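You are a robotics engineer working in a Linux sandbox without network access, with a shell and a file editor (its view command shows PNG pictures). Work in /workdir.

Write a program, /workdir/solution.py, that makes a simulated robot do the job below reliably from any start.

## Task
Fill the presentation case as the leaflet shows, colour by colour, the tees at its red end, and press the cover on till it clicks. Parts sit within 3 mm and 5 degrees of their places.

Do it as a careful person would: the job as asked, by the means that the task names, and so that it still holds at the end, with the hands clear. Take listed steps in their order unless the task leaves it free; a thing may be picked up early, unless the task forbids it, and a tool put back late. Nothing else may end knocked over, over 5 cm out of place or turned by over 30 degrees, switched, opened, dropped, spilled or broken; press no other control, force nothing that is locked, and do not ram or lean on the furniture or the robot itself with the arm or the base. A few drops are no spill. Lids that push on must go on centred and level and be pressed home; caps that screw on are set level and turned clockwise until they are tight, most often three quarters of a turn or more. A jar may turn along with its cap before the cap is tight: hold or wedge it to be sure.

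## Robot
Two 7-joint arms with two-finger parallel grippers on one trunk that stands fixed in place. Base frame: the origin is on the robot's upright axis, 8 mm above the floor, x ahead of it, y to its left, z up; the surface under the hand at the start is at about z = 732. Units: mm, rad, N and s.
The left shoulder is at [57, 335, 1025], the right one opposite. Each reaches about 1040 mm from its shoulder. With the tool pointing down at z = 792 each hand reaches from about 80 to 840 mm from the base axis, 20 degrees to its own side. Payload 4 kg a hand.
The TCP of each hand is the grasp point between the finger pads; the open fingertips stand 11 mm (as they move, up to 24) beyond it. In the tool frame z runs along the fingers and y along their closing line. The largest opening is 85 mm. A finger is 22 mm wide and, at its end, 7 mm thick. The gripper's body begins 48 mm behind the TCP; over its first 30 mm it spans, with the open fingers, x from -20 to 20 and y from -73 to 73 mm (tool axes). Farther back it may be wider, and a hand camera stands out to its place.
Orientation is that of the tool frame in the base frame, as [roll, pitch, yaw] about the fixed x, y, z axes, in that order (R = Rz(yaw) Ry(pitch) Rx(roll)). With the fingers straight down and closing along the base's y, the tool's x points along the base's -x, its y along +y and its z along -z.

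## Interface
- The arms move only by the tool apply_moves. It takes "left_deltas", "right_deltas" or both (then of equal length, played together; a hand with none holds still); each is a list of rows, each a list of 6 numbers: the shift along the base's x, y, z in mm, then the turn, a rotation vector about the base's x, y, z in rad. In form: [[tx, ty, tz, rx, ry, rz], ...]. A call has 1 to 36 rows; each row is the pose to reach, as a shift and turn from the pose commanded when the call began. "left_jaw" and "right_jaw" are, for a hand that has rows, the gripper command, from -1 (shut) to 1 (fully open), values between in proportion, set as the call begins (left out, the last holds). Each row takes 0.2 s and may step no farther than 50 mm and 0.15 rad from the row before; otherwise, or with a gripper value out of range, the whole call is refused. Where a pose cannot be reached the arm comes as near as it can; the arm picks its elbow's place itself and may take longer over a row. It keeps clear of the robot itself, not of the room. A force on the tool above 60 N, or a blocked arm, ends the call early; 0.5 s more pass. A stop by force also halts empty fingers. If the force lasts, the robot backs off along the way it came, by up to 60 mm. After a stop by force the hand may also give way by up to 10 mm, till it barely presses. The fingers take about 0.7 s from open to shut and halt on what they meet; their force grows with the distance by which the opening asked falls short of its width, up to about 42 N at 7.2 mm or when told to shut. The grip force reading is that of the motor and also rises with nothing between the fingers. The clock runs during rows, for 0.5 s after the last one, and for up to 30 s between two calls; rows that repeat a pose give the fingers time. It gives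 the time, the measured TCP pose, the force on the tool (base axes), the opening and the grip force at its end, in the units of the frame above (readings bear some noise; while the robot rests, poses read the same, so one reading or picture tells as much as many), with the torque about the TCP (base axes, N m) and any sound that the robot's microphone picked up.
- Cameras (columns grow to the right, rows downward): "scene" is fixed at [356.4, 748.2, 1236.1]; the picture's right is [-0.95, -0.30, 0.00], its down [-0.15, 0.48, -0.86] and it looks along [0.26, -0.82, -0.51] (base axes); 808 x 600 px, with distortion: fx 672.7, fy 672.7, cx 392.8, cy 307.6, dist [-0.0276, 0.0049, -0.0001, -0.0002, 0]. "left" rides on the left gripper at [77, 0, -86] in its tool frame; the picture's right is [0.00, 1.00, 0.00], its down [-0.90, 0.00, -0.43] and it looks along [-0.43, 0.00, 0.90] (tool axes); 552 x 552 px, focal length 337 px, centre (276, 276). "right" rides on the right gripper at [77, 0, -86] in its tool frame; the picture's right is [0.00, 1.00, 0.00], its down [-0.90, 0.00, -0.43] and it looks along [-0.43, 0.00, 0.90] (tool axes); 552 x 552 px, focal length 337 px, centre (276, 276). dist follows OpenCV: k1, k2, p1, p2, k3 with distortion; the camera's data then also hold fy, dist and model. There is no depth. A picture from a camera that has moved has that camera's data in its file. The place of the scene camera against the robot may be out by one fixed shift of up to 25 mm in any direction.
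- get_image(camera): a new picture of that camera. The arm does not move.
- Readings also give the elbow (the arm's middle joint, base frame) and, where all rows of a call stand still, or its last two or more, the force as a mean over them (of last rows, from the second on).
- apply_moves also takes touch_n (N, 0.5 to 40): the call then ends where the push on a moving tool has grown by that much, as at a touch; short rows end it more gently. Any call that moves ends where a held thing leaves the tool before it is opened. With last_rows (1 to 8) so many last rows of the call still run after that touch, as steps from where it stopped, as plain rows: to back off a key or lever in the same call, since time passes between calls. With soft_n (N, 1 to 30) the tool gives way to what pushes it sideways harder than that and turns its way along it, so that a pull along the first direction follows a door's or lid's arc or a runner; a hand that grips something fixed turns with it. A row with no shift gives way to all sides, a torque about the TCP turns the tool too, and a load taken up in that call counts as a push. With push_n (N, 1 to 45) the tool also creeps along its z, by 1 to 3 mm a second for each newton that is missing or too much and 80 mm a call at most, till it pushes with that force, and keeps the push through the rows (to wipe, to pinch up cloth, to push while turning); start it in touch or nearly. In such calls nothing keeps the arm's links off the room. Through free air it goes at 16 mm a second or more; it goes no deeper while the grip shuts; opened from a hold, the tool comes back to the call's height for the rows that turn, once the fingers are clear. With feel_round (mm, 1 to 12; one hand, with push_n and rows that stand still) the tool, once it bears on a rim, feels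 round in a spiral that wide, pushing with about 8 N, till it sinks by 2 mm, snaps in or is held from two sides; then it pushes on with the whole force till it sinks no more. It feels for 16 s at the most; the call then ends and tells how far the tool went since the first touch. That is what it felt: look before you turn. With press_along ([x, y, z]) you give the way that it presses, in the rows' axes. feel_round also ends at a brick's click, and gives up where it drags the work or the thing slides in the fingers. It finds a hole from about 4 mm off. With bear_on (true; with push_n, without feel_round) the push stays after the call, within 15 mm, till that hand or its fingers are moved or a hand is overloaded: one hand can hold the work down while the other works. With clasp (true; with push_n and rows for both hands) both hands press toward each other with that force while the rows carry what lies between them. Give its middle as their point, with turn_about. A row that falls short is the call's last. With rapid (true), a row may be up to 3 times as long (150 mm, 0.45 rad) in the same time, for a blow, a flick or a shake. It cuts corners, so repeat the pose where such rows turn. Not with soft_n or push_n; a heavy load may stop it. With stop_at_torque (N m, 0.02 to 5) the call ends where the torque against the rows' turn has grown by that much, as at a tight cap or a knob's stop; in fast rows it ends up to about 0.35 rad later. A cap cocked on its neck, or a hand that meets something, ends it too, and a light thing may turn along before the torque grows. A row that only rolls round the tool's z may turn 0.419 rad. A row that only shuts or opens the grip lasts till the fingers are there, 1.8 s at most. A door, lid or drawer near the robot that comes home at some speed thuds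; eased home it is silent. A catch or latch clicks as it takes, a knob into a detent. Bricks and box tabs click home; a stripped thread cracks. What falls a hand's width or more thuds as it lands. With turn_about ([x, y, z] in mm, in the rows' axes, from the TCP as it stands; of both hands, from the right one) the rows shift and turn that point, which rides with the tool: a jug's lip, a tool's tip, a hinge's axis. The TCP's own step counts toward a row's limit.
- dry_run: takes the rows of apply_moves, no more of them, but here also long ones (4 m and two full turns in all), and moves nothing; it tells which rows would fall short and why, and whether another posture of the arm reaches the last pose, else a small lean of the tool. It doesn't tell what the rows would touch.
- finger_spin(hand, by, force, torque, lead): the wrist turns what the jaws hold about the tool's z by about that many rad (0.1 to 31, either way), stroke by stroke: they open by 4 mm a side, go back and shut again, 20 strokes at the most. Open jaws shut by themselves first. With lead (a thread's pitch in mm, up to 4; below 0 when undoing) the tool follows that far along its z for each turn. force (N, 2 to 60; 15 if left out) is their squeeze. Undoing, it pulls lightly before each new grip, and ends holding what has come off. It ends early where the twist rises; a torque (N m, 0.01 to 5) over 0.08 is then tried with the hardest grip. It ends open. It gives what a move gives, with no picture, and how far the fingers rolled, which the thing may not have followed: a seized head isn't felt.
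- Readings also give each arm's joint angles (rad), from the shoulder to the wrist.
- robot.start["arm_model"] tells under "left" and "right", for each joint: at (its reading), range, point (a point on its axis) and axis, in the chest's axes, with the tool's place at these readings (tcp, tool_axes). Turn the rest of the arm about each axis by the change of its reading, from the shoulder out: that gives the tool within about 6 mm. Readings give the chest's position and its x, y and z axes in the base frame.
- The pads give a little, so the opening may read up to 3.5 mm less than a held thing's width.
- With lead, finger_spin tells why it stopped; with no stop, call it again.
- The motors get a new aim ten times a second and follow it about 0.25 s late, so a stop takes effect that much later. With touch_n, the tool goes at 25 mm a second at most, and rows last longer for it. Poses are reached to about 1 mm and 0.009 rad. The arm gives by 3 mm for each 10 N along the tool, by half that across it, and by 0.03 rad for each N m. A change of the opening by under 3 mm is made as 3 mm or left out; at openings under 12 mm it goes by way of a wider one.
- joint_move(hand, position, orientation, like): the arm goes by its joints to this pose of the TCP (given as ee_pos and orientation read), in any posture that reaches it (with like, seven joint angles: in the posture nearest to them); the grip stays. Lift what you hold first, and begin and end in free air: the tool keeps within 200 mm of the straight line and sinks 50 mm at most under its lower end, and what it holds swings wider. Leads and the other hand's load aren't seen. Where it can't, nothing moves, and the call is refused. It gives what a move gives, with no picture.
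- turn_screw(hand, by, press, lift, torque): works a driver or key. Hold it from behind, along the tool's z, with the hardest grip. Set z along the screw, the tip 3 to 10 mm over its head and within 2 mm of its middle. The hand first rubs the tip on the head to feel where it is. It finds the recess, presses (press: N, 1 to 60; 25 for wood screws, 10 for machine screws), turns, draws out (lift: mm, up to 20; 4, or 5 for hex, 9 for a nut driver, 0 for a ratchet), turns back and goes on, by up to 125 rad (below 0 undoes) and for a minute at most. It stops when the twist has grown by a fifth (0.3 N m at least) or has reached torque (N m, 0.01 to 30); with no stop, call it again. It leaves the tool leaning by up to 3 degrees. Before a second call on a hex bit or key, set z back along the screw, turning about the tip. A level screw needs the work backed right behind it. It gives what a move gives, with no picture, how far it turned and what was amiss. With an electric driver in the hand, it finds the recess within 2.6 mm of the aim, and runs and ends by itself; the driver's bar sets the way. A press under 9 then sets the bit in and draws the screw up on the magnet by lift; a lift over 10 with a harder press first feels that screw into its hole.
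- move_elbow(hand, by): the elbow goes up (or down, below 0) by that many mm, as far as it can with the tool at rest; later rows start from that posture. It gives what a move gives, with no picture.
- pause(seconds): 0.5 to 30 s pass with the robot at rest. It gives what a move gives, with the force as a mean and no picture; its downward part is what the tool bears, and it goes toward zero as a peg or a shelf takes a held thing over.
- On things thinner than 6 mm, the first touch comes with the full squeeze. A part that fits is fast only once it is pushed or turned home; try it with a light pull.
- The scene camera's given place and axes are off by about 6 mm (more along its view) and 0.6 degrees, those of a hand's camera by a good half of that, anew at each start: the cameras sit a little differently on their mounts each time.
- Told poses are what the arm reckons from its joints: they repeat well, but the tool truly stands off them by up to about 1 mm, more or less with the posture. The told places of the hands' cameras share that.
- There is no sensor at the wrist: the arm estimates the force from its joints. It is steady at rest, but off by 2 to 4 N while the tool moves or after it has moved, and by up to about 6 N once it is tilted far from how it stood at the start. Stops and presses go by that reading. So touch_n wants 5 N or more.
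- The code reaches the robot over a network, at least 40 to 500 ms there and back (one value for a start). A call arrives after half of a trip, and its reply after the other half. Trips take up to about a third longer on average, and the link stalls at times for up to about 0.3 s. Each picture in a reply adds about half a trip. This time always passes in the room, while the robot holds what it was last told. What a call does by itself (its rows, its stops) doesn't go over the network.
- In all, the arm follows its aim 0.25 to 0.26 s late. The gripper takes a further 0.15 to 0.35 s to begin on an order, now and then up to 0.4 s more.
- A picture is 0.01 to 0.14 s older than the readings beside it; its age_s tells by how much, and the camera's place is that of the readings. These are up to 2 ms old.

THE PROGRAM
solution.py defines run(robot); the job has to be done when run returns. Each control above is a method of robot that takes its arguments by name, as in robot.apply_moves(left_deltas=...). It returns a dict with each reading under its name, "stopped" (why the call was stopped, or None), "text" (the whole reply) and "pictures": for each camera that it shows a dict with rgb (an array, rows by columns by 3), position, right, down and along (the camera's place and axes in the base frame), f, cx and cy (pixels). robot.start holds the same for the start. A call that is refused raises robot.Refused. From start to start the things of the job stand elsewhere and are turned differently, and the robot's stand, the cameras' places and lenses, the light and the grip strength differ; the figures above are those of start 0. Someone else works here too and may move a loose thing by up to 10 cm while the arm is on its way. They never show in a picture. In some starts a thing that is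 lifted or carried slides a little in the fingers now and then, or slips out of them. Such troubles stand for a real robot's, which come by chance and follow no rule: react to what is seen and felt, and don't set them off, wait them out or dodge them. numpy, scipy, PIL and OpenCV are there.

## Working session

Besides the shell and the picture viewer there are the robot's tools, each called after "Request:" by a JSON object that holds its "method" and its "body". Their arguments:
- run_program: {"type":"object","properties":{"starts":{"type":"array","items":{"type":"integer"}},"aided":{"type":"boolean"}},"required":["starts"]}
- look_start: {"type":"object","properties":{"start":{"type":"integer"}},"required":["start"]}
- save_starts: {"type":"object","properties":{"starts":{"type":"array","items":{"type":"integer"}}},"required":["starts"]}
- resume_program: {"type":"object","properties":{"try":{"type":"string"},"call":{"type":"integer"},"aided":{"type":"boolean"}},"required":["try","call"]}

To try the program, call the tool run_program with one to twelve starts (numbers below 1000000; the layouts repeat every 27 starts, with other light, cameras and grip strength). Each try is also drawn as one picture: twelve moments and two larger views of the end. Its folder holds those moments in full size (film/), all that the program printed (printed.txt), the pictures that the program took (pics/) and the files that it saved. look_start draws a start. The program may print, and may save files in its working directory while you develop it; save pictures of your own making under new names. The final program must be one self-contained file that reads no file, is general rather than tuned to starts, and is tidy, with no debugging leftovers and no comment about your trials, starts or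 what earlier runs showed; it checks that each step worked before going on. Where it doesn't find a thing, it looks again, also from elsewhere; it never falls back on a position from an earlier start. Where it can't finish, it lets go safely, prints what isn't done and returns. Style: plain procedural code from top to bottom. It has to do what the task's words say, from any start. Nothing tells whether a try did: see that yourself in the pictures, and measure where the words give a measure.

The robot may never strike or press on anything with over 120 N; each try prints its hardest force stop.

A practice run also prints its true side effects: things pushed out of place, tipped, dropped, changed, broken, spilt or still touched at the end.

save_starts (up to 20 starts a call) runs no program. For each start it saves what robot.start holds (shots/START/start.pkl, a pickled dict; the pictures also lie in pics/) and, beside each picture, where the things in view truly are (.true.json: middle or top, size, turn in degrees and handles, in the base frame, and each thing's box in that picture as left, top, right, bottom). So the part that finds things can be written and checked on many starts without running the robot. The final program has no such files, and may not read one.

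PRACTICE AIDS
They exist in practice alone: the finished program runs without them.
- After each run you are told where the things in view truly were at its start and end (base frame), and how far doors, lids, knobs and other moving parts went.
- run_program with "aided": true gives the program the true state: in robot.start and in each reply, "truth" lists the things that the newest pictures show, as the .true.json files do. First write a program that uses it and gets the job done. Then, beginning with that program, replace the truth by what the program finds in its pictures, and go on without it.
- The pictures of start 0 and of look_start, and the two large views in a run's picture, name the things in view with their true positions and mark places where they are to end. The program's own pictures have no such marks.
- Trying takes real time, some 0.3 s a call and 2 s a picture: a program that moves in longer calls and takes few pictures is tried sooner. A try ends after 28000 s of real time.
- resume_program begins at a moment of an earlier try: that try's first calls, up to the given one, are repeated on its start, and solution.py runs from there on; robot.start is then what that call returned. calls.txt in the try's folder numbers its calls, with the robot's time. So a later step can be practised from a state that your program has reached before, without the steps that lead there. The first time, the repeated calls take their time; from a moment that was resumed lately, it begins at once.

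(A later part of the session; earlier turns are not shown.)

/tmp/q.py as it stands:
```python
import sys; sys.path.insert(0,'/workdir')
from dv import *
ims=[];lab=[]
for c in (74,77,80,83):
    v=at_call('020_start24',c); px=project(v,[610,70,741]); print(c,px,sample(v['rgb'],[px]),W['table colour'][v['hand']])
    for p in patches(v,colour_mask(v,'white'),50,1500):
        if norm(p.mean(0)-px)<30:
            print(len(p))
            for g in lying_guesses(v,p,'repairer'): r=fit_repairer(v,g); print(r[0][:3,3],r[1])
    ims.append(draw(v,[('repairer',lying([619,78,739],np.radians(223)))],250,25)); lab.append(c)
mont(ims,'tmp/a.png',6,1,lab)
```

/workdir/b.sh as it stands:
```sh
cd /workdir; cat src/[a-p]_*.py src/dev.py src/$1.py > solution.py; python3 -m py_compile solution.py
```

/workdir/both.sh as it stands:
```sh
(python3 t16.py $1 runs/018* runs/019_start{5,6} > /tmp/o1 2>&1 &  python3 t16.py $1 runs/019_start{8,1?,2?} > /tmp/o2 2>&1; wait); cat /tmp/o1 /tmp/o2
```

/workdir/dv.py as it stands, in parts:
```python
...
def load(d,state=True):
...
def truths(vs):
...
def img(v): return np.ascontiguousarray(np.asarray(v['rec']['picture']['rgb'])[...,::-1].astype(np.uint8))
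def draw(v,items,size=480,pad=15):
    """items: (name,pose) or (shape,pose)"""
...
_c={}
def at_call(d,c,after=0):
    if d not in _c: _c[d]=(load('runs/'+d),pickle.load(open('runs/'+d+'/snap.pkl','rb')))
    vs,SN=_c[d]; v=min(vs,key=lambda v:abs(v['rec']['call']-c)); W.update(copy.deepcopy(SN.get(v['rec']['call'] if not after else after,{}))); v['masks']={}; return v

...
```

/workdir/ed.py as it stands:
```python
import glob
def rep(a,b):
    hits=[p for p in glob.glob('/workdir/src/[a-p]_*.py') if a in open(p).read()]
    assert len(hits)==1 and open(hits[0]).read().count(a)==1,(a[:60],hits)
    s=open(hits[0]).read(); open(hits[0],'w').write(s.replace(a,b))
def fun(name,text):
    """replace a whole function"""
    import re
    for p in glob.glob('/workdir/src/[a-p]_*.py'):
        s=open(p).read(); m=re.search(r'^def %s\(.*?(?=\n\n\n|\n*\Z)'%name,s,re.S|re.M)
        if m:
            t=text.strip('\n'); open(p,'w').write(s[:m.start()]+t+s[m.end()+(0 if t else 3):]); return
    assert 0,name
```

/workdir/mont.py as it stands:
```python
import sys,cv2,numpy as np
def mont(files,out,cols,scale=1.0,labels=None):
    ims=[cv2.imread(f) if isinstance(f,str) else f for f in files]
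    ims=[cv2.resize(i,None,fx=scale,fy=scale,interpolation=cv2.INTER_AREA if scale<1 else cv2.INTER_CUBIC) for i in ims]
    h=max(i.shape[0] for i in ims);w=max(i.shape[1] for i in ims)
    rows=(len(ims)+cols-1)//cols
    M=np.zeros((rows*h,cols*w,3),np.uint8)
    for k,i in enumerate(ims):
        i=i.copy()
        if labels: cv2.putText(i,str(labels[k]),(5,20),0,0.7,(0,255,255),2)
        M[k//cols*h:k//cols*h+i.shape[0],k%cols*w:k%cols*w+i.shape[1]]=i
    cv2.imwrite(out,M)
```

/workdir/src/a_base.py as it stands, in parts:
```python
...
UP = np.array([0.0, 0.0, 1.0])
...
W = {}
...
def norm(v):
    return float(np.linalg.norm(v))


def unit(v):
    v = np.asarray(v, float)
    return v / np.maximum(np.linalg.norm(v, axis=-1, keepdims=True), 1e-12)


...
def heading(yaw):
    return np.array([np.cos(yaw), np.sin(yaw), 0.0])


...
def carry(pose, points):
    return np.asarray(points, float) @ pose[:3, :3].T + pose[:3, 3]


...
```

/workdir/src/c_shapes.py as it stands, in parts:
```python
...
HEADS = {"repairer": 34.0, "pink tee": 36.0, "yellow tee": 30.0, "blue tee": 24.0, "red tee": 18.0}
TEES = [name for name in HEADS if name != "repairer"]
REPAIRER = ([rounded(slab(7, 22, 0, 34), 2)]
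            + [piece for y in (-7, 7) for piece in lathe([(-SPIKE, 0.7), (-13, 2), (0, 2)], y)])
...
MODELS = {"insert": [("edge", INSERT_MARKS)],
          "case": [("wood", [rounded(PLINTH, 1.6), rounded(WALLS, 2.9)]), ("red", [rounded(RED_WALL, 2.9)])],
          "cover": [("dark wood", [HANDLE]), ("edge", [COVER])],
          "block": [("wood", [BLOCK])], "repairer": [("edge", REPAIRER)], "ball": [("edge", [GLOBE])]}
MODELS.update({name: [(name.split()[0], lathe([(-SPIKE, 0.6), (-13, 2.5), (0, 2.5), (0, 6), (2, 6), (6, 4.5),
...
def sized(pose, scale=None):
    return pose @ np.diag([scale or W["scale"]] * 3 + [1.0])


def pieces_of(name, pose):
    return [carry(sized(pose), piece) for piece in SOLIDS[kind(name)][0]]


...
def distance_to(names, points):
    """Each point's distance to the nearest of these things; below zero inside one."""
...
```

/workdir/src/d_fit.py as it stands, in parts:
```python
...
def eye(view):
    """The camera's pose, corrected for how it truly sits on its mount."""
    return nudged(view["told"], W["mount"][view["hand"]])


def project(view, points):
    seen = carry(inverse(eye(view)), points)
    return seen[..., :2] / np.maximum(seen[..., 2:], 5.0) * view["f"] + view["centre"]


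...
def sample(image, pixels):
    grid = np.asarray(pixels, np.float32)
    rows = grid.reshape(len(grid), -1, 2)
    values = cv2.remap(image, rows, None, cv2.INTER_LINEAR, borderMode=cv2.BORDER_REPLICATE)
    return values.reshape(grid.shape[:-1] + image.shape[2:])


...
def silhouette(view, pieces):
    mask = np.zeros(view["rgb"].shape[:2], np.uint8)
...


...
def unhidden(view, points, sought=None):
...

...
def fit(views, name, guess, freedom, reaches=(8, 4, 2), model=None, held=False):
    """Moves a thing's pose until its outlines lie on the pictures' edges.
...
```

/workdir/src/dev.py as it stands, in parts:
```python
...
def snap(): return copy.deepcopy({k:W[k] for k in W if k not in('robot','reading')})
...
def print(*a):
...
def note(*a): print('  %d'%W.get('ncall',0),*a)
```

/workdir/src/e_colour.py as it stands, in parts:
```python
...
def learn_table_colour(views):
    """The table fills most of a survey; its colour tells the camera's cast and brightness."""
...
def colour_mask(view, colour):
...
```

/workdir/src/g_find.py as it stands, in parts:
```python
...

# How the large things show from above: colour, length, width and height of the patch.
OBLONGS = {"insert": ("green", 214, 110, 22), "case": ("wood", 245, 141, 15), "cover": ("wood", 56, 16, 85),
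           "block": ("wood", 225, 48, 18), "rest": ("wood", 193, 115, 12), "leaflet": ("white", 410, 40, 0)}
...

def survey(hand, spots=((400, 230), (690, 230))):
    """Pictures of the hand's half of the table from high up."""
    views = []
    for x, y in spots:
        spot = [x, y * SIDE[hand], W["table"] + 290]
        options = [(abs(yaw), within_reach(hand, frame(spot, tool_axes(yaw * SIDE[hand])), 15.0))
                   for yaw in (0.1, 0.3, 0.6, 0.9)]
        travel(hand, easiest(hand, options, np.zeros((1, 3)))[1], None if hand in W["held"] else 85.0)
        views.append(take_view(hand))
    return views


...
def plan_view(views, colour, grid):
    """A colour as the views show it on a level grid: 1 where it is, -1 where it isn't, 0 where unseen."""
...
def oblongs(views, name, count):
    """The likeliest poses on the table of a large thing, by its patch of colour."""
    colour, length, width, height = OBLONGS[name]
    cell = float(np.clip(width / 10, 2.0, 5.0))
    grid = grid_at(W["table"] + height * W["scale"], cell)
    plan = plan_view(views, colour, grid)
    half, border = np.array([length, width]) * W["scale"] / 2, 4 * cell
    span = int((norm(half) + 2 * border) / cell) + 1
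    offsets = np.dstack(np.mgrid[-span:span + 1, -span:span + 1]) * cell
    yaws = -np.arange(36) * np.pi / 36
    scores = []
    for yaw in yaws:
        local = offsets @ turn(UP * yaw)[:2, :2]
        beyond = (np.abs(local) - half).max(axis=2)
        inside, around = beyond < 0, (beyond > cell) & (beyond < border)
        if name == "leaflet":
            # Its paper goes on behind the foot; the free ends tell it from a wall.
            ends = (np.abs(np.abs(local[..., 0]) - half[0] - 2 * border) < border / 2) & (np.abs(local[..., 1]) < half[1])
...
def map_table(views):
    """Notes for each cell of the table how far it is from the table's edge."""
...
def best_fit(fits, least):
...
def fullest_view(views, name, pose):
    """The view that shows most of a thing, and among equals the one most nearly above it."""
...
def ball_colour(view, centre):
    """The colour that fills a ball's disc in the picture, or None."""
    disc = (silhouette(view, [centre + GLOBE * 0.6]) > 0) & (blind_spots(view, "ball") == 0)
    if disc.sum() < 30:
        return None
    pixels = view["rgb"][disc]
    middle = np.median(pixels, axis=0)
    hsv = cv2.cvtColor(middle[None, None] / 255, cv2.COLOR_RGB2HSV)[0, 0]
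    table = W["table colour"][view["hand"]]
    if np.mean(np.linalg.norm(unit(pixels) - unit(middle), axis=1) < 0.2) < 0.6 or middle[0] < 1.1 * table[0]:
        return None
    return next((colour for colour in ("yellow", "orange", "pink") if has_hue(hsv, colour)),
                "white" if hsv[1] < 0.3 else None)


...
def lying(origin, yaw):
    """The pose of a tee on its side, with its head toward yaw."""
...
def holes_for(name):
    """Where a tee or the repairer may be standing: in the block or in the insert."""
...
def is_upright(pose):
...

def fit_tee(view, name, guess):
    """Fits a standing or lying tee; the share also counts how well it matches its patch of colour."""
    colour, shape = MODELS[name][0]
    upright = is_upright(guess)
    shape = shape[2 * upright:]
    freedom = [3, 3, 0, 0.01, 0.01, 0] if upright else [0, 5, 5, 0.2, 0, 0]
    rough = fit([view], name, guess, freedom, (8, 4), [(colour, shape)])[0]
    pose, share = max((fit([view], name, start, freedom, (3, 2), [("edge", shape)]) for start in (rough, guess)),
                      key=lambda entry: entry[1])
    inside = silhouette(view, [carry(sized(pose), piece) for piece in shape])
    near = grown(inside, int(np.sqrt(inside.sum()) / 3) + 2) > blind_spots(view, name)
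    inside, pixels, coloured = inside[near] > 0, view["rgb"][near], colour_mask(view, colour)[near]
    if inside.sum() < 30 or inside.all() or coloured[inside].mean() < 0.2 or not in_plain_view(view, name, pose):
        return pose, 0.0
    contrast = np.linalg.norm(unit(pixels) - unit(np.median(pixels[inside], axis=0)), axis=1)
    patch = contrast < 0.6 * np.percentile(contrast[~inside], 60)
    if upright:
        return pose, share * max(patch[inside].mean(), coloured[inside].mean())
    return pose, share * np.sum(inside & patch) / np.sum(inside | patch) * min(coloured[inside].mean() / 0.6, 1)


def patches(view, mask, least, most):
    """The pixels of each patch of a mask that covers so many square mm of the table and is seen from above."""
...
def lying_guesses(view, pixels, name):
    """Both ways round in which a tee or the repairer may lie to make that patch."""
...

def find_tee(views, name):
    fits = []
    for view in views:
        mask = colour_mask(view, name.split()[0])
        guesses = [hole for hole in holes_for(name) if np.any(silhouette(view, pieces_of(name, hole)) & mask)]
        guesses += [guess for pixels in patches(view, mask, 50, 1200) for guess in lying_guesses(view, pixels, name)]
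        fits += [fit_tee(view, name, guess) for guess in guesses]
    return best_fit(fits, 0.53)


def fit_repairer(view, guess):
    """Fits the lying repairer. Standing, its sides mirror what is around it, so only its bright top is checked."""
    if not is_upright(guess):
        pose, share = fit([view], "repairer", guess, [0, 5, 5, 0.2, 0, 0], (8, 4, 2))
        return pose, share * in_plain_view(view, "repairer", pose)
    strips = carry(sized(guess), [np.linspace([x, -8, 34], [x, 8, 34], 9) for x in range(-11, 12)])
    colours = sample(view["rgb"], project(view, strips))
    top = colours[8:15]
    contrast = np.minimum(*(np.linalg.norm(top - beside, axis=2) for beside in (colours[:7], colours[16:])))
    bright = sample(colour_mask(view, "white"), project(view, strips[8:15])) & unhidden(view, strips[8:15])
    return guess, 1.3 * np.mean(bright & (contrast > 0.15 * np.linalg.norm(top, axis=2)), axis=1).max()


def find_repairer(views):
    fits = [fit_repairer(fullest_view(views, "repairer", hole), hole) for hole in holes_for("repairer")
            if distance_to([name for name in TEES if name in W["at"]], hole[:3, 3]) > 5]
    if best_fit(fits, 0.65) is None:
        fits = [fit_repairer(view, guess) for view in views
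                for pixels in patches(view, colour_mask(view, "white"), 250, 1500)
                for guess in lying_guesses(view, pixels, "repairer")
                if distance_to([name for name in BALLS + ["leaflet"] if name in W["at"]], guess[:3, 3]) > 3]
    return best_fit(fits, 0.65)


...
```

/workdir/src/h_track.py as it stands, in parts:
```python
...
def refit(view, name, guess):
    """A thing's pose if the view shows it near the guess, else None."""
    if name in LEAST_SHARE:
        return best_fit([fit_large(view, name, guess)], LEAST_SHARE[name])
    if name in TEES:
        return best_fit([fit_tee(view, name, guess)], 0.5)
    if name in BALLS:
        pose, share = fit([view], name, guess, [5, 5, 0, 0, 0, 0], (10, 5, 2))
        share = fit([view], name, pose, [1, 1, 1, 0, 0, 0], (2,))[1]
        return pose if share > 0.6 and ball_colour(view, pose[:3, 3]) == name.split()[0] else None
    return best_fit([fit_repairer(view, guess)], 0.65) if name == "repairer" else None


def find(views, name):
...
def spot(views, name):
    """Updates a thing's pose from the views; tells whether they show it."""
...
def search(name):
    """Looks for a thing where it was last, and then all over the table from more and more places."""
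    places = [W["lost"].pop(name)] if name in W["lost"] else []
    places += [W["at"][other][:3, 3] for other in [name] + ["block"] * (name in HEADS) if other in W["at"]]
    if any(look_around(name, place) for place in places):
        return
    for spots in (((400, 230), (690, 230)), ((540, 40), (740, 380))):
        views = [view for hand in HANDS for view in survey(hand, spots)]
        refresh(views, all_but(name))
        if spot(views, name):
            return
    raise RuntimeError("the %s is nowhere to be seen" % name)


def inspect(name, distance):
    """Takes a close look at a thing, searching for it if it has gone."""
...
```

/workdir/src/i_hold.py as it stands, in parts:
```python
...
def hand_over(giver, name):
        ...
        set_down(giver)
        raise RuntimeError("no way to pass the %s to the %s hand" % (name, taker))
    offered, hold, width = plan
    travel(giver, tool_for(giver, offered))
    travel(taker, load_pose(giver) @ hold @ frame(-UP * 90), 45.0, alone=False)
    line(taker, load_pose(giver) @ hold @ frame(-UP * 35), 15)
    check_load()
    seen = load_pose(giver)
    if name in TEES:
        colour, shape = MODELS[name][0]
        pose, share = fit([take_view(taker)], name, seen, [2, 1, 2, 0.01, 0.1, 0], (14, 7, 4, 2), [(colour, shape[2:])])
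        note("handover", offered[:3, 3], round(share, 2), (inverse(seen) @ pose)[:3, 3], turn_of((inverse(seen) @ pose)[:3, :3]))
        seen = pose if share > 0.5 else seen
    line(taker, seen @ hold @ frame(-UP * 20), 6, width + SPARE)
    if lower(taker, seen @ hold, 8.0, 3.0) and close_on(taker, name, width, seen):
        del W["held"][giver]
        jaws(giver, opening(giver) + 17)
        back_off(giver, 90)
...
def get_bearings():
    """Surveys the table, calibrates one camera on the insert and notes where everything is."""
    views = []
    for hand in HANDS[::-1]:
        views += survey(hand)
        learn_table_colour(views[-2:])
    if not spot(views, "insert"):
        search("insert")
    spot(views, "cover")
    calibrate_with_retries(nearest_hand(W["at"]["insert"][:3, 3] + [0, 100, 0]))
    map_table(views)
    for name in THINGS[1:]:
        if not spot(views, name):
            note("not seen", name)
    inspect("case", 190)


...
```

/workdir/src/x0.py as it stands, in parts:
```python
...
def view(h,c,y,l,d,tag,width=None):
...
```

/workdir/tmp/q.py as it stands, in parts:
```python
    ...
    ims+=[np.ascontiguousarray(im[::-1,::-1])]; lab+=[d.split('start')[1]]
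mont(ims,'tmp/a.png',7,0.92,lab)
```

View /workdir/tmp/a.png

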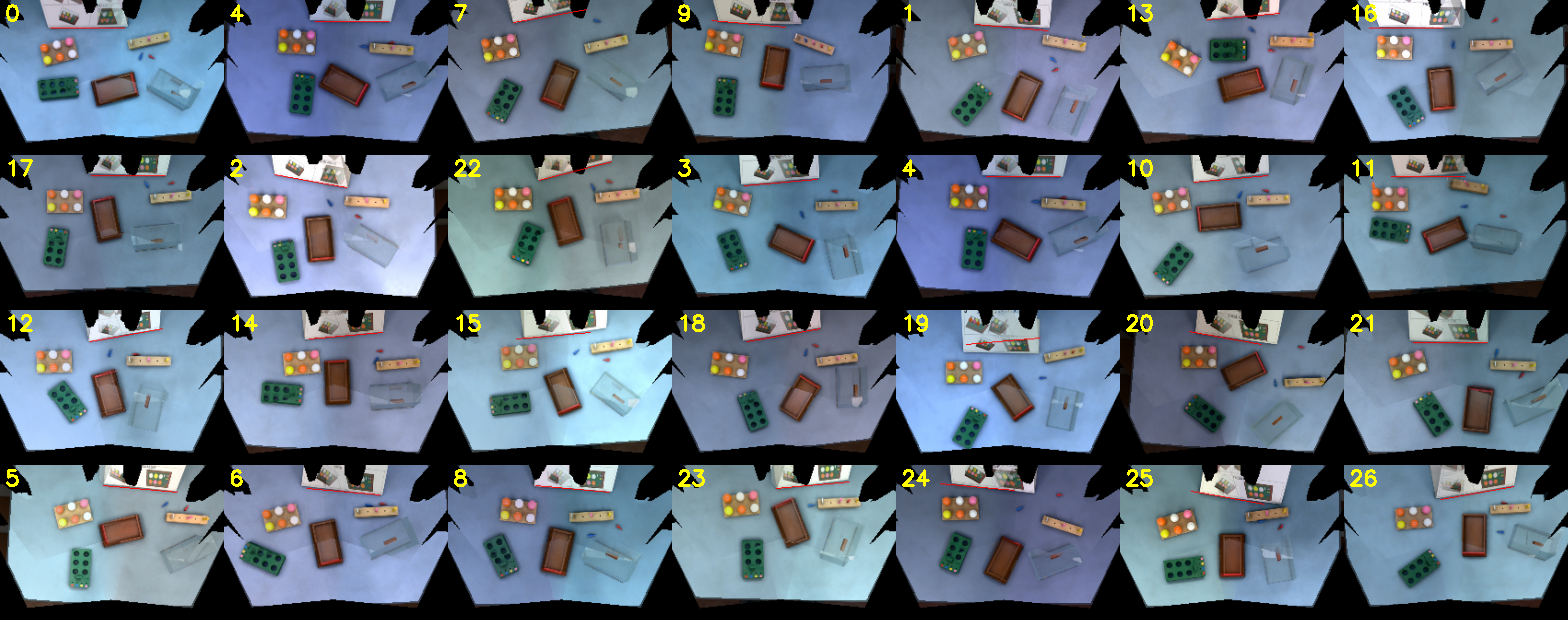

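```bash
cd /workdir && cat > tmp/q2.py <<'EOF'
from dv import *
for d in sorted(glob.glob('runs/020*')+glob.glob('runs/019*')+glob.glob('runs/018*')+glob.glob('runs/016*')):
    vs=load(d); SN=pickle.load(open(d+'/snap.pkl','rb')); W.update(SN[min(k for k in SN if 'repairer' in SN[k]['at'])])
    P=find(vs[:4],'leaflet'); o=[]
    pts=carry(P,np.c_[np.full(60,8.),np.linspace(-180,180,60),np.zeros(60)])
    for v in (vs[1],vs[3]):
        c=sample(v['rgb'],project(v,pts))[unhidden(v,pts)]; t=W['table colour'][v['hand']]
        if len(c)<5: continue
        hsv=cv2.cvtColor(c[None]/255,cv2.COLOR_RGB2HSV)[0]
        o+=[np.percentile(c[:,0]/t[0],25),np.percentile(c[:,0]/c[:,2]*t[2]/t[0],25),np.percentile(hsv[:,1],75),t[0]/t[2]]
    print(d[5:],np.array(o))
EOF
./py tmp/q2.py; bash both.sh repairer
```

```text
016_start0 [1.39 1.53 0.15 0.56 1.38 1.48 0.09 0.62]
016_start4 [1.5  1.33 0.14 0.65 1.33 1.34 0.22 0.58]
016_start7 [0.76 1.08 0.17 0.77 0.56 0.84 0.3  0.84]
016_start9 [0.39 0.74 0.53 0.64 1.48 1.41 0.09 0.74]
018_start1 [0.74 1.06 0.2  0.76 1.39 1.22 0.06 0.8 ]
018_start13 [1.21 1.27 0.11 0.8  1.48 1.38 0.07 0.77]
018_start16 [1.9  1.3  0.04 0.74]
018_start17 [1.49 1.28 0.12 0.68 1.28 1.21 0.09 0.76]
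018_start2 [0.82 1.34 0.13 0.81 1.45 1.29 0.02 0.77]
018_start22 [1.29 1.23 0.13 0.92 1.38 1.23 0.11 0.91]
018_start3 [1.55 1.45 0.11 0.61 1.51 1.45 0.08 0.64]
018_start4 [1.43 1.33 0.14 0.65 1.36 1.35 0.21 0.58]
019_start10 [1.33 1.3  0.08 0.7  1.35 1.23 0.03 0.82]
019_start11 [0.57 0.83 0.47 0.64 0.5  0.9  0.34 0.74]
019_start12 [1.45 1.26 0.1  0.72 1.5  1.23 0.1  0.73]
019_start14 [1.09 1.35 0.09 0.81 1.29 1.26 0.04 0.8 ]
019_start15 [1.31 1.41 0.07 0.69 1.24 1.32 0.08 0.75]
019_start18 [1.52 1.23 0.08 0.85 1.53 1.28 0.06 0.75]
019_start19 [1.37 1.44 0.09 0.63 1.33 1.4  0.16 0.6 ]
019_start20 [1.49 1.4  0.07 0.72 1.65 1.44 0.14 0.77]
019_start21 [1.34 1.3  0.14 0.68 1.29 1.25 0.06 0.77]
019_start5 [1.59 1.2  0.08 0.88 1.45 1.2  0.05 0.79]
019_start6 [1.31 1.34 0.03 0.72 1.31 1.3  0.04 0.79]
019_start8 [1.91 1.4  0.11 0.64 1.89 1.31 0.09 0.73]
020_start23 [0.86 1.16 0.13 0.76 1.46 1.37 0.09 0.79]
020_start24 [1.2  1.38 0.1  0.7  1.84 1.26 0.03 0.78]
020_start25 [1.07 1.22 0.17 0.68 1.85 1.29 0.09 0.84]
020_start26 [1.44 1.45 0.03 0.7  1.45 1.39 0.07 0.67]
[(('repairer', 'false'), 3), (('repairer', 'hit'), 162), (('repairer', 'miss'), 10)]
['018_2:242:rep', '018_22:26:rep', '018_22:89:rep', '018_22:111:rep', '018_22:117:rep', '018_22:153:rep', '018_22:159:rep', '018_22:244:rep', '019_5:82:rep', '019_5:88:rep']
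018_start16 10 repairer False [673. 323. 745.] False
018_start16 262 repairer False [485. -97. 745.] False
019_start5 258 repairer False [ 941. -225.  753.] False
[(('repairer', 'false'), 6), (('repairer', 'hit'), 165), (('repairer', 'miss'), 4)]
['019_10:26:rep', '019_10:195:rep', '019_12:89:rep', '019_14:125:rep']
019_start11 12 repairer True [824.  -1. 771.] True
019_start19 10 repairer False [633. 252. 745.] False
019_start19 12 repairer False [658. 142. 745.] False
019_start19 78 repairer False [792. 221. 736.] False
019_start19 235 repairer True [ 755. -398.  755.] False
019_start20 59 repairer False [ 815. -196.  744.] False
```

```bash
cd /workdir && cat > tmp/q2.py <<'EOF'
from dv import *
ims=[];lab=[]
MODELS['repairer']=[('white',REPAIRER)]
for d in ['020_start24','020_start26','020_start25']:
    vs=load('runs/'+d); SN=pickle.load(open('runs/'+d+'/snap.pkl','rb'))
    for v in vs:
        c=v['rec']['call']; W.update(copy.deepcopy(SN[c]))
        t=v['rec']['truth'] or []; t=t.get('things',[]) if isinstance(t,dict) else t
        x=[x for x in t if x['name']=='pitch mark repairer']
        if not x or x[0]['centre'][2]>W['table']+15 or c<40: continue
        ctr=np.array(x[0]['centre']); px=project(v,ctr)
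        if not unhidden(v,ctr[None])[0] or unit(eye(v)[:3,3]-ctr)[2]<0.65: continue
        W['at'].pop('repairer',None)
        G=[lying(np.r_[ctr[:2],W['table']+3.5]-heading(a)*7,a) for a in np.arange(18)*np.pi/9]
        P,s=max((fit([v],'repairer',g,[0,5,5,0.2,0,0],(8,4,2),[('edge',REPAIRER)]) for g in G),key=lambda e:e[1])
        s2=fit_tee(v,'repairer',P)[1]
        if len(ims)<32: ims.append(draw(v,[('repairer',P)],190)); lab.append('%d %.2f %.2f'%(c,s,s2))
        if sum(1 for l in lab)>=12 and d=='020_start24': break
mont(ims,'tmp/a.png',8,1,lab)
EOF
./py tmp/q2.py
```

```text
(no output)
```

View /workdir/tmp/a.png

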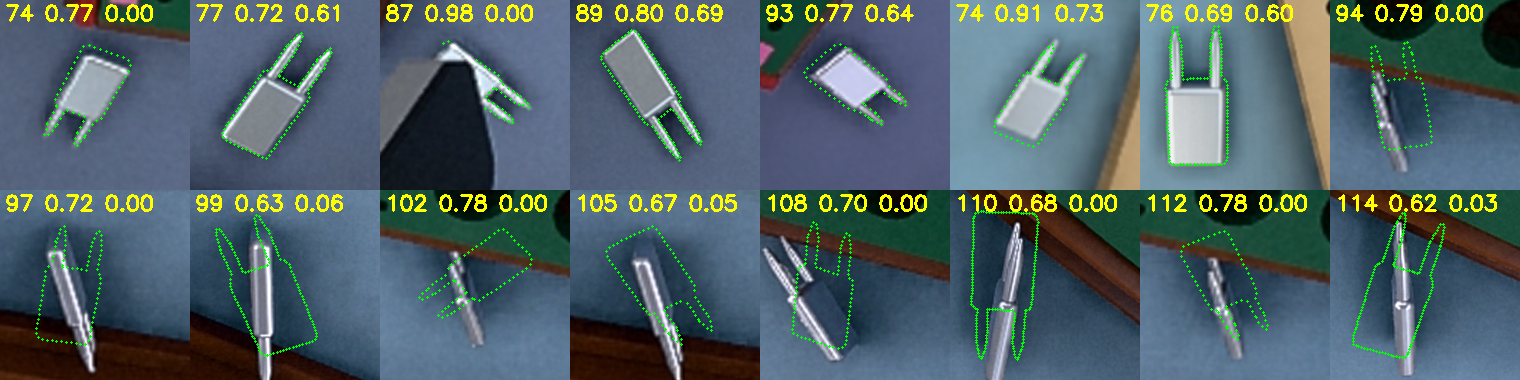

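```bash
cd /workdir && cat > tmp/e1.py <<'EOF'
from ed import *
import re,glob
rep('"repairer": [("edge", REPAIRER)]','"repairer": [("white", REPAIRER)]')
rep('''    """Fits a standing or lying tee; the share also counts how well it matches its patch of colour."""
    colour, shape = MODELS[name][0]
    upright = is_upright(guess)
''','''    """Fits a tee or the repairer; the share also counts how well it matches its patch of colour."""
    colour, shape = MODELS[name][0]
    upright = is_upright(guess)
    if upright and name == "repairer":
        return guess, repairer_top_share(view, guess)
''')
fun('fit_repairer','')
rep('def fit_tee(view, name, guess):','''def repairer_top_share(view, pose):
    """How much of the standing repairer's bright top shows at a pose; its sides only mirror what is around it."""
    strips = carry(sized(pose), [np.linspace([x, -8, 34], [x, 8, 34], 9) for x in range(-11, 12)])
    colours = sample(view["rgb"], project(view, strips))
    top = colours[8:15]
    contrast = np.minimum(*(np.linalg.norm(top - beside, axis=2) for beside in (colours[:7], colours[16:])))
    bright = sample(colour_mask(view, "white"), project(view, strips[8:15])) & unhidden(view, strips[8:15])
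    return np.mean(bright & (contrast > 0.15 * np.linalg.norm(top, axis=2)), axis=1).max()


def fit_pin(view, name, guess):''')
fun('find_tee','''
def find_lying(views, name):
    return [fit_pin(view, name, guess) for view in views
            for pixels in patches(view, colour_mask(view, MODELS[name][0][0]), 50 if name in TEES else 250, 1300)
            for guess in lying_guesses(view, pixels, name)]


def find_tee(views, name):
    standing = [fit_pin(view, name, hole) for view in views for hole in holes_for(name)
                if np.any(silhouette(view, pieces_of(name, hole)) & colour_mask(view, name.split()[0]))]
    return best_fit(standing + find_lying(views, name), 0.53)
''')
fun('find_repairer','''
def find_repairer(views):
    holes = [hole for hole in holes_for("repairer") if distance_to(set(TEES) & set(W["at"]), hole[:3, 3]) > 5]
    standing = best_fit([fit_pin(fullest_view(views, "repairer", hole), "repairer", hole) for hole in holes], 0.5)
    return best_fit(find_lying(views, "repairer"), 0.5) if standing is None else standing
''')
rep('''    if name in TEES:
        return best_fit([fit_tee(view, name, guess)], 0.5)''','''    if name in HEADS:
        return best_fit([fit_pin(view, name, guess)], 0.5)''')
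rep('''    return best_fit([fit_repairer(view, guess)], 0.65) if name == "repairer" else None''','''    return None''')
EOF
./py tmp/e1.py && sh b.sh x5 && grep -n "fit_tee\|fit_repairer" src/[a-p]_*.py; bash both.sh repairer; cat > tmp/q2.py <<'EOF'
from dv import *
ims=[]
for d,cs in (('020_start24',(74,77,89,93)),('020_start26',(74,76))):
  for c in cs:
    v=at_call(d,c); vs=_c[d][0] if 0 else None
    import dv; map_table(dv._c[d][0][:4]); W['at'].pop('repairer',None)
    print(d,c,[(p[:2,3].round(),round(s,2)) for p,s in find_lying([v],'repairer') if s>0.1])
v=at_call('020_start24',74); ims+=[img(v),img(v)*colour_mask(v,'white')[...,None]]
at_call('019_start19',30)
for v in (dv._c['019_start19'][0][1],dv._c['019_start19'][0][3]): ims+=[img(v),img(v)*colour_mask(v,'white')[...,None]]
mont(ims,'tmp/a.png',6,0.47,['']*6)
EOF
./py tmp/q2.py
```

```text
[(('repairer', 'hit'), 162), (('repairer', 'miss'), 10)]
['018_2:242:rep', '018_22:26:rep', '018_22:89:rep', '018_22:111:rep', '018_22:117:rep', '018_22:153:rep', '018_22:159:rep', '018_22:244:rep', '019_5:82:rep', '019_5:88:rep']
[(('repairer', 'false'), 2), (('repairer', 'hit'), 165), (('repairer', 'miss'), 4)]
['019_10:26:rep', '019_10:195:rep', '019_12:89:rep', '019_14:125:rep']
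019_start11 12 repairer True [824.  -1. 771.] True
019_start19 235 repairer True [ 755. -398.  755.] False
020_start24 74 []
020_start24 77 [(array([620.,  78.]), np.float64(0.62)), (array([599.,  54.]), np.float64(0.3))]
020_start24 89 [(array([598.,  55.]), np.float64(0.33)), (array([618.,  77.]), np.float64(0.75)), (array([918., -32.]), np.float64(0.33))]
020_start24 93 [(array([601.,  59.]), np.float64(0.37)), (array([622.,  82.]), np.float64(0.6))]
020_start26 74 [(array([ 690., -245.]), np.float64(0.7)), (array([ 685., -270.]), np.float64(0.35))]
020_start26 76 [(array([ 691., -245.]), np.float64(0.62)), (array([ 683., -276.]), np.float64(0.29))]
```

View /workdir/tmp/a.png

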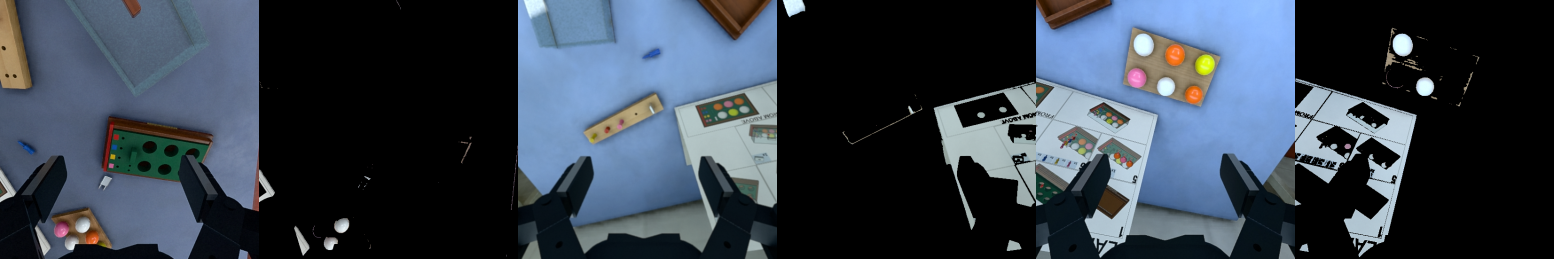

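```bash
cd /workdir && cat > tmp/e1.py <<'EOF'
from ed import *
rep('''    plan = plan_view(views, colour, grid)
''','''    plan = plan_view(views, colour, grid)
    if name == "leaflet":
        # Its print counts neither for it nor against it.
        plan = np.maximum(plan, -(plan_view(views, "table", grid) + 1) / 2)
''')
EOF
./py tmp/e1.py && sh b.sh x5 && sed -i "s/mont(ims,'tmp\/a.png',7,0.92,lab)/mont([i[:75] for i in ims],'tmp\/a.png',7,0.92,lab)/" tmp/q.py && ./py tmp/q.py
```

```text
(no output)
```

View /workdir/tmp/a.png

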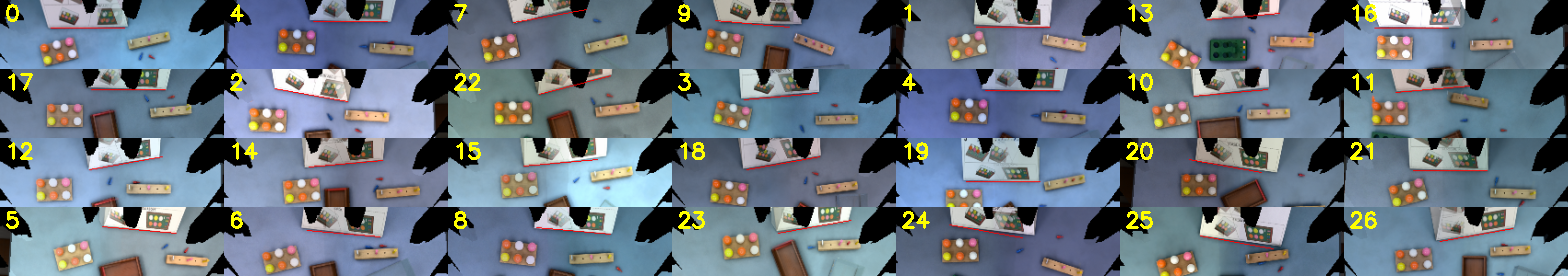

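```bash
cd /workdir && bash both.sh cover; grep -h "not seen" runs/01[6-9]*/notes.txt runs/020*/notes.txt | grep -v Trying | awk '{$1="";print}' | sort | uniq -c; grep -l "not seen cover" runs/01[6-9]*/notes.txt runs/020*/notes.txt
```

```text
Still running in the background as job /tmp/bash_jobs.1000/06f6120e56c9 (pid 5713).
```

```bash
cd /workdir && cat /tmp/o1 /tmp/o2; top -bn1 | head -12
```

```text
top - 06:03:56 up  3:36,  0 users,  load average: 2.38, 2.38, 2.37
Tasks: 85 total, 3 running, 82 sleep, 0 d-sleep, 0 stopped, 0 zombie
%Cpu(s):100.0 us,  0.0 sy,  0.0 ni,  0.0 id,  0.0 wa,  0.0 hi,  0.0 si,  0.0 st 
MiB Mem :   3984.7 total,   1638.6 free,   1798.5 used,    778.0 buff/cache     
MiB Swap:      0.0 total,      0.0 free,      0.0 used.   2186.3 avail Mem 

  PID USER      PR  NI    VIRT    RES    SHR S  %CPU  %MEM     TIME+ COMMAND
 5717 agent     20   0 1335512 835192  57008 R  97.2  20.5  19:41.20 python3.13
 5718 agent     20   0 1241292 741028  56992 R  97.2  18.2  19:41.29 python3.13
  445 root      20   0   21200  15032   5084 S   4.9   0.4   0:56.24 python3.13
    1 root      10 -10   66140  13884   9900 S   0.0   0.3   0:49.66 process_a+
    2 root      20   0       0      0      0 S   0.0   0.0   0:00.00 kthreadd
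```

```bash
cd /workdir && kill -- -$(cat /tmp/bash_jobs.1000/06f6120e56c9/pid); cat > tmp/q2.py <<'EOF'
from dv import *
ims=[];lab=[]
for d in sorted(glob.glob('runs/020*')+glob.glob('runs/019*')+glob.glob('runs/018*')+glob.glob('runs/016*')):
    vs=load(d); SN=pickle.load(open(d+'/snap.pkl','rb')); W.update(SN[min(k for k in SN if 'repairer' in SN[k]['at'])])
    T=truths(vs[:4])['clear cover']; W['at'].pop('cover',None)
    t=time.time(); P=find(vs[:4],'cover'); t=time.time()-t
    O=[round(norm((o[:3,3]-T['centre'])[:2])) for o in oblongs(vs[:4],'cover',5)]
    e=None if P is None else round(norm((P[:3,3]-T['centre'])[:2]),1)
    if e is None or e>3 or O[0]>15:
        print(d[5:],e,O,round(t,1),T.get('turn'))
        for v in vs[:2]:
            px=project(v,np.array(T['centre'])+UP*40).astype(int); im=np.pad(img(v),((100,100),(100,100),(0,0)))[max(px[1],0):max(px[1],0)+200,max(px[0],0):max(px[0],0)+200]
            if im.shape[:2]==(200,200): ims.append(np.ascontiguousarray(im)); lab.append(d[5:])
mont(ims,'tmp/a.png',8,1,lab)
EOF
./py tmp/q2.py
```

```text
016_start0 3.9 [3, 770, 614, 660, 502] 0.8 None
016_start4 3.3 [3, 407, 671, 533, 433] 0.8 None
016_start7 6.0 [5, 636, 331, 656, 271] 0.9 None
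018_start1 3.9 [2, 641, 240, 604, 601] 0.9 None
018_start17 3.9 [4, 441, 568, 183, 604] 0.7 None
018_start3 6.3 [5, 705, 698, 573, 581] 0.7 None
018_start4 3.4 [3, 405, 880, 675, 431] 0.8 None
019_start10 3.3 [4, 531, 364, 501, 227] 0.8 None
019_start11 7.7 [8, 407, 282, 387, 420] 0.9 None
019_start14 4.1 [5, 629, 336, 501, 376] 0.8 None
019_start18 3.2 [4, 419, 572, 509, 322] 0.8 None
019_start19 3.1 [2, 490, 638, 310, 541] 0.8 None
019_start20 3.8 [5, 419, 721, 334, 430] 0.7 None
019_start5 None [468, 238, 491, 747, 590] 4.2 None
019_start6 4.2 [1, 524, 349, 245, 342] 0.8 None
020_start23 3.3 [5, 284, 307, 632, 245] 0.7 None
020_start24 3.5 [2, 375, 400, 247, 636] 0.7 None
020_start26 4.4 [348, 14, 319, 586, 346] 1.7 None
```

View /workdir/tmp/a.png

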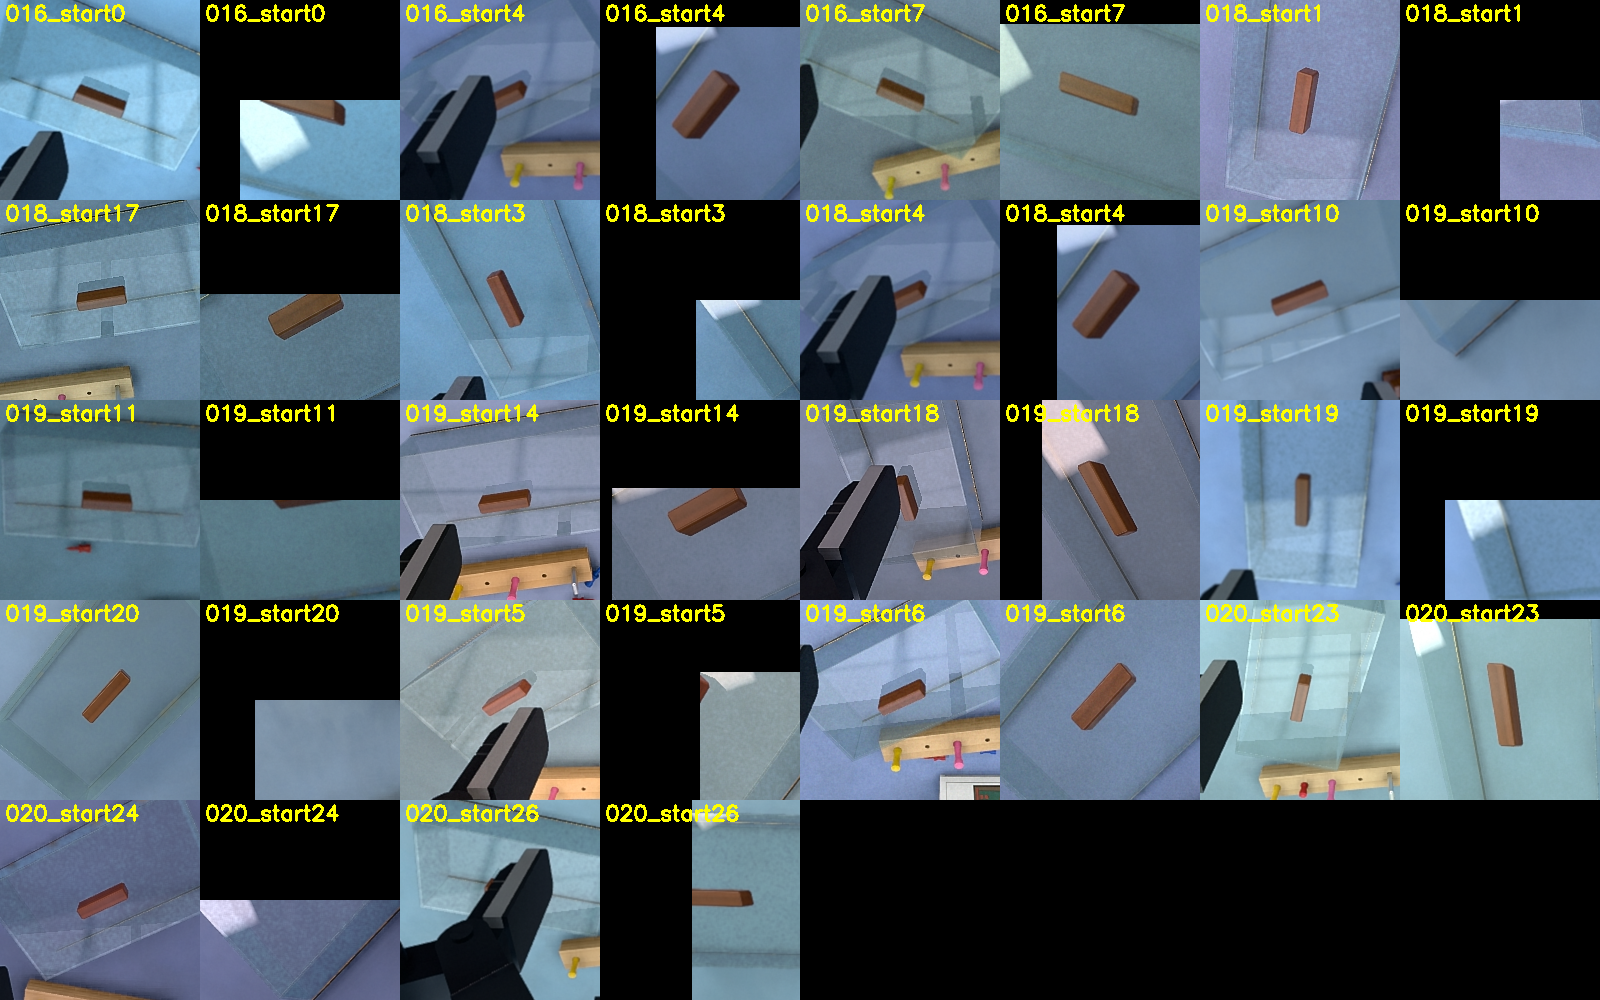

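```bash
cd /workdir && cat > tmp/e1.py <<'EOF'
from ed import *
rep('''def survey(hand, spots=((400, 230), (690, 230))):''','''def survey(hand, spots):''')
rep('''
# How the large things show''','''
# Where the left hand goes to look over its half of the table: a first round and a second one.
SURVEYS = (((400, 230), (550, 330), (690, 230)), ((540, 40), (740, 380)))

# How the large things show''')
rep('''    for spots in (((400, 230), (690, 230)), ((540, 40), (740, 380))):''','''    for spots in SURVEYS:''')
rep('''        views += survey(hand)
        learn_table_colour(views[-2:])
''','''        views += survey(hand, SURVEYS[0])
        learn_table_colour([view for view in views if view["hand"] == hand])
''')
rep('''        if not spot(views, name):
            note("not seen", name)
    inspect("case", 190)''','''        spot(views, name)
    if "cover" not in W["at"]:
        search("cover")
    inspect("case", 190)''')
EOF
./py tmp/e1.py && sh b.sh x5
```

```text
(no output)
```

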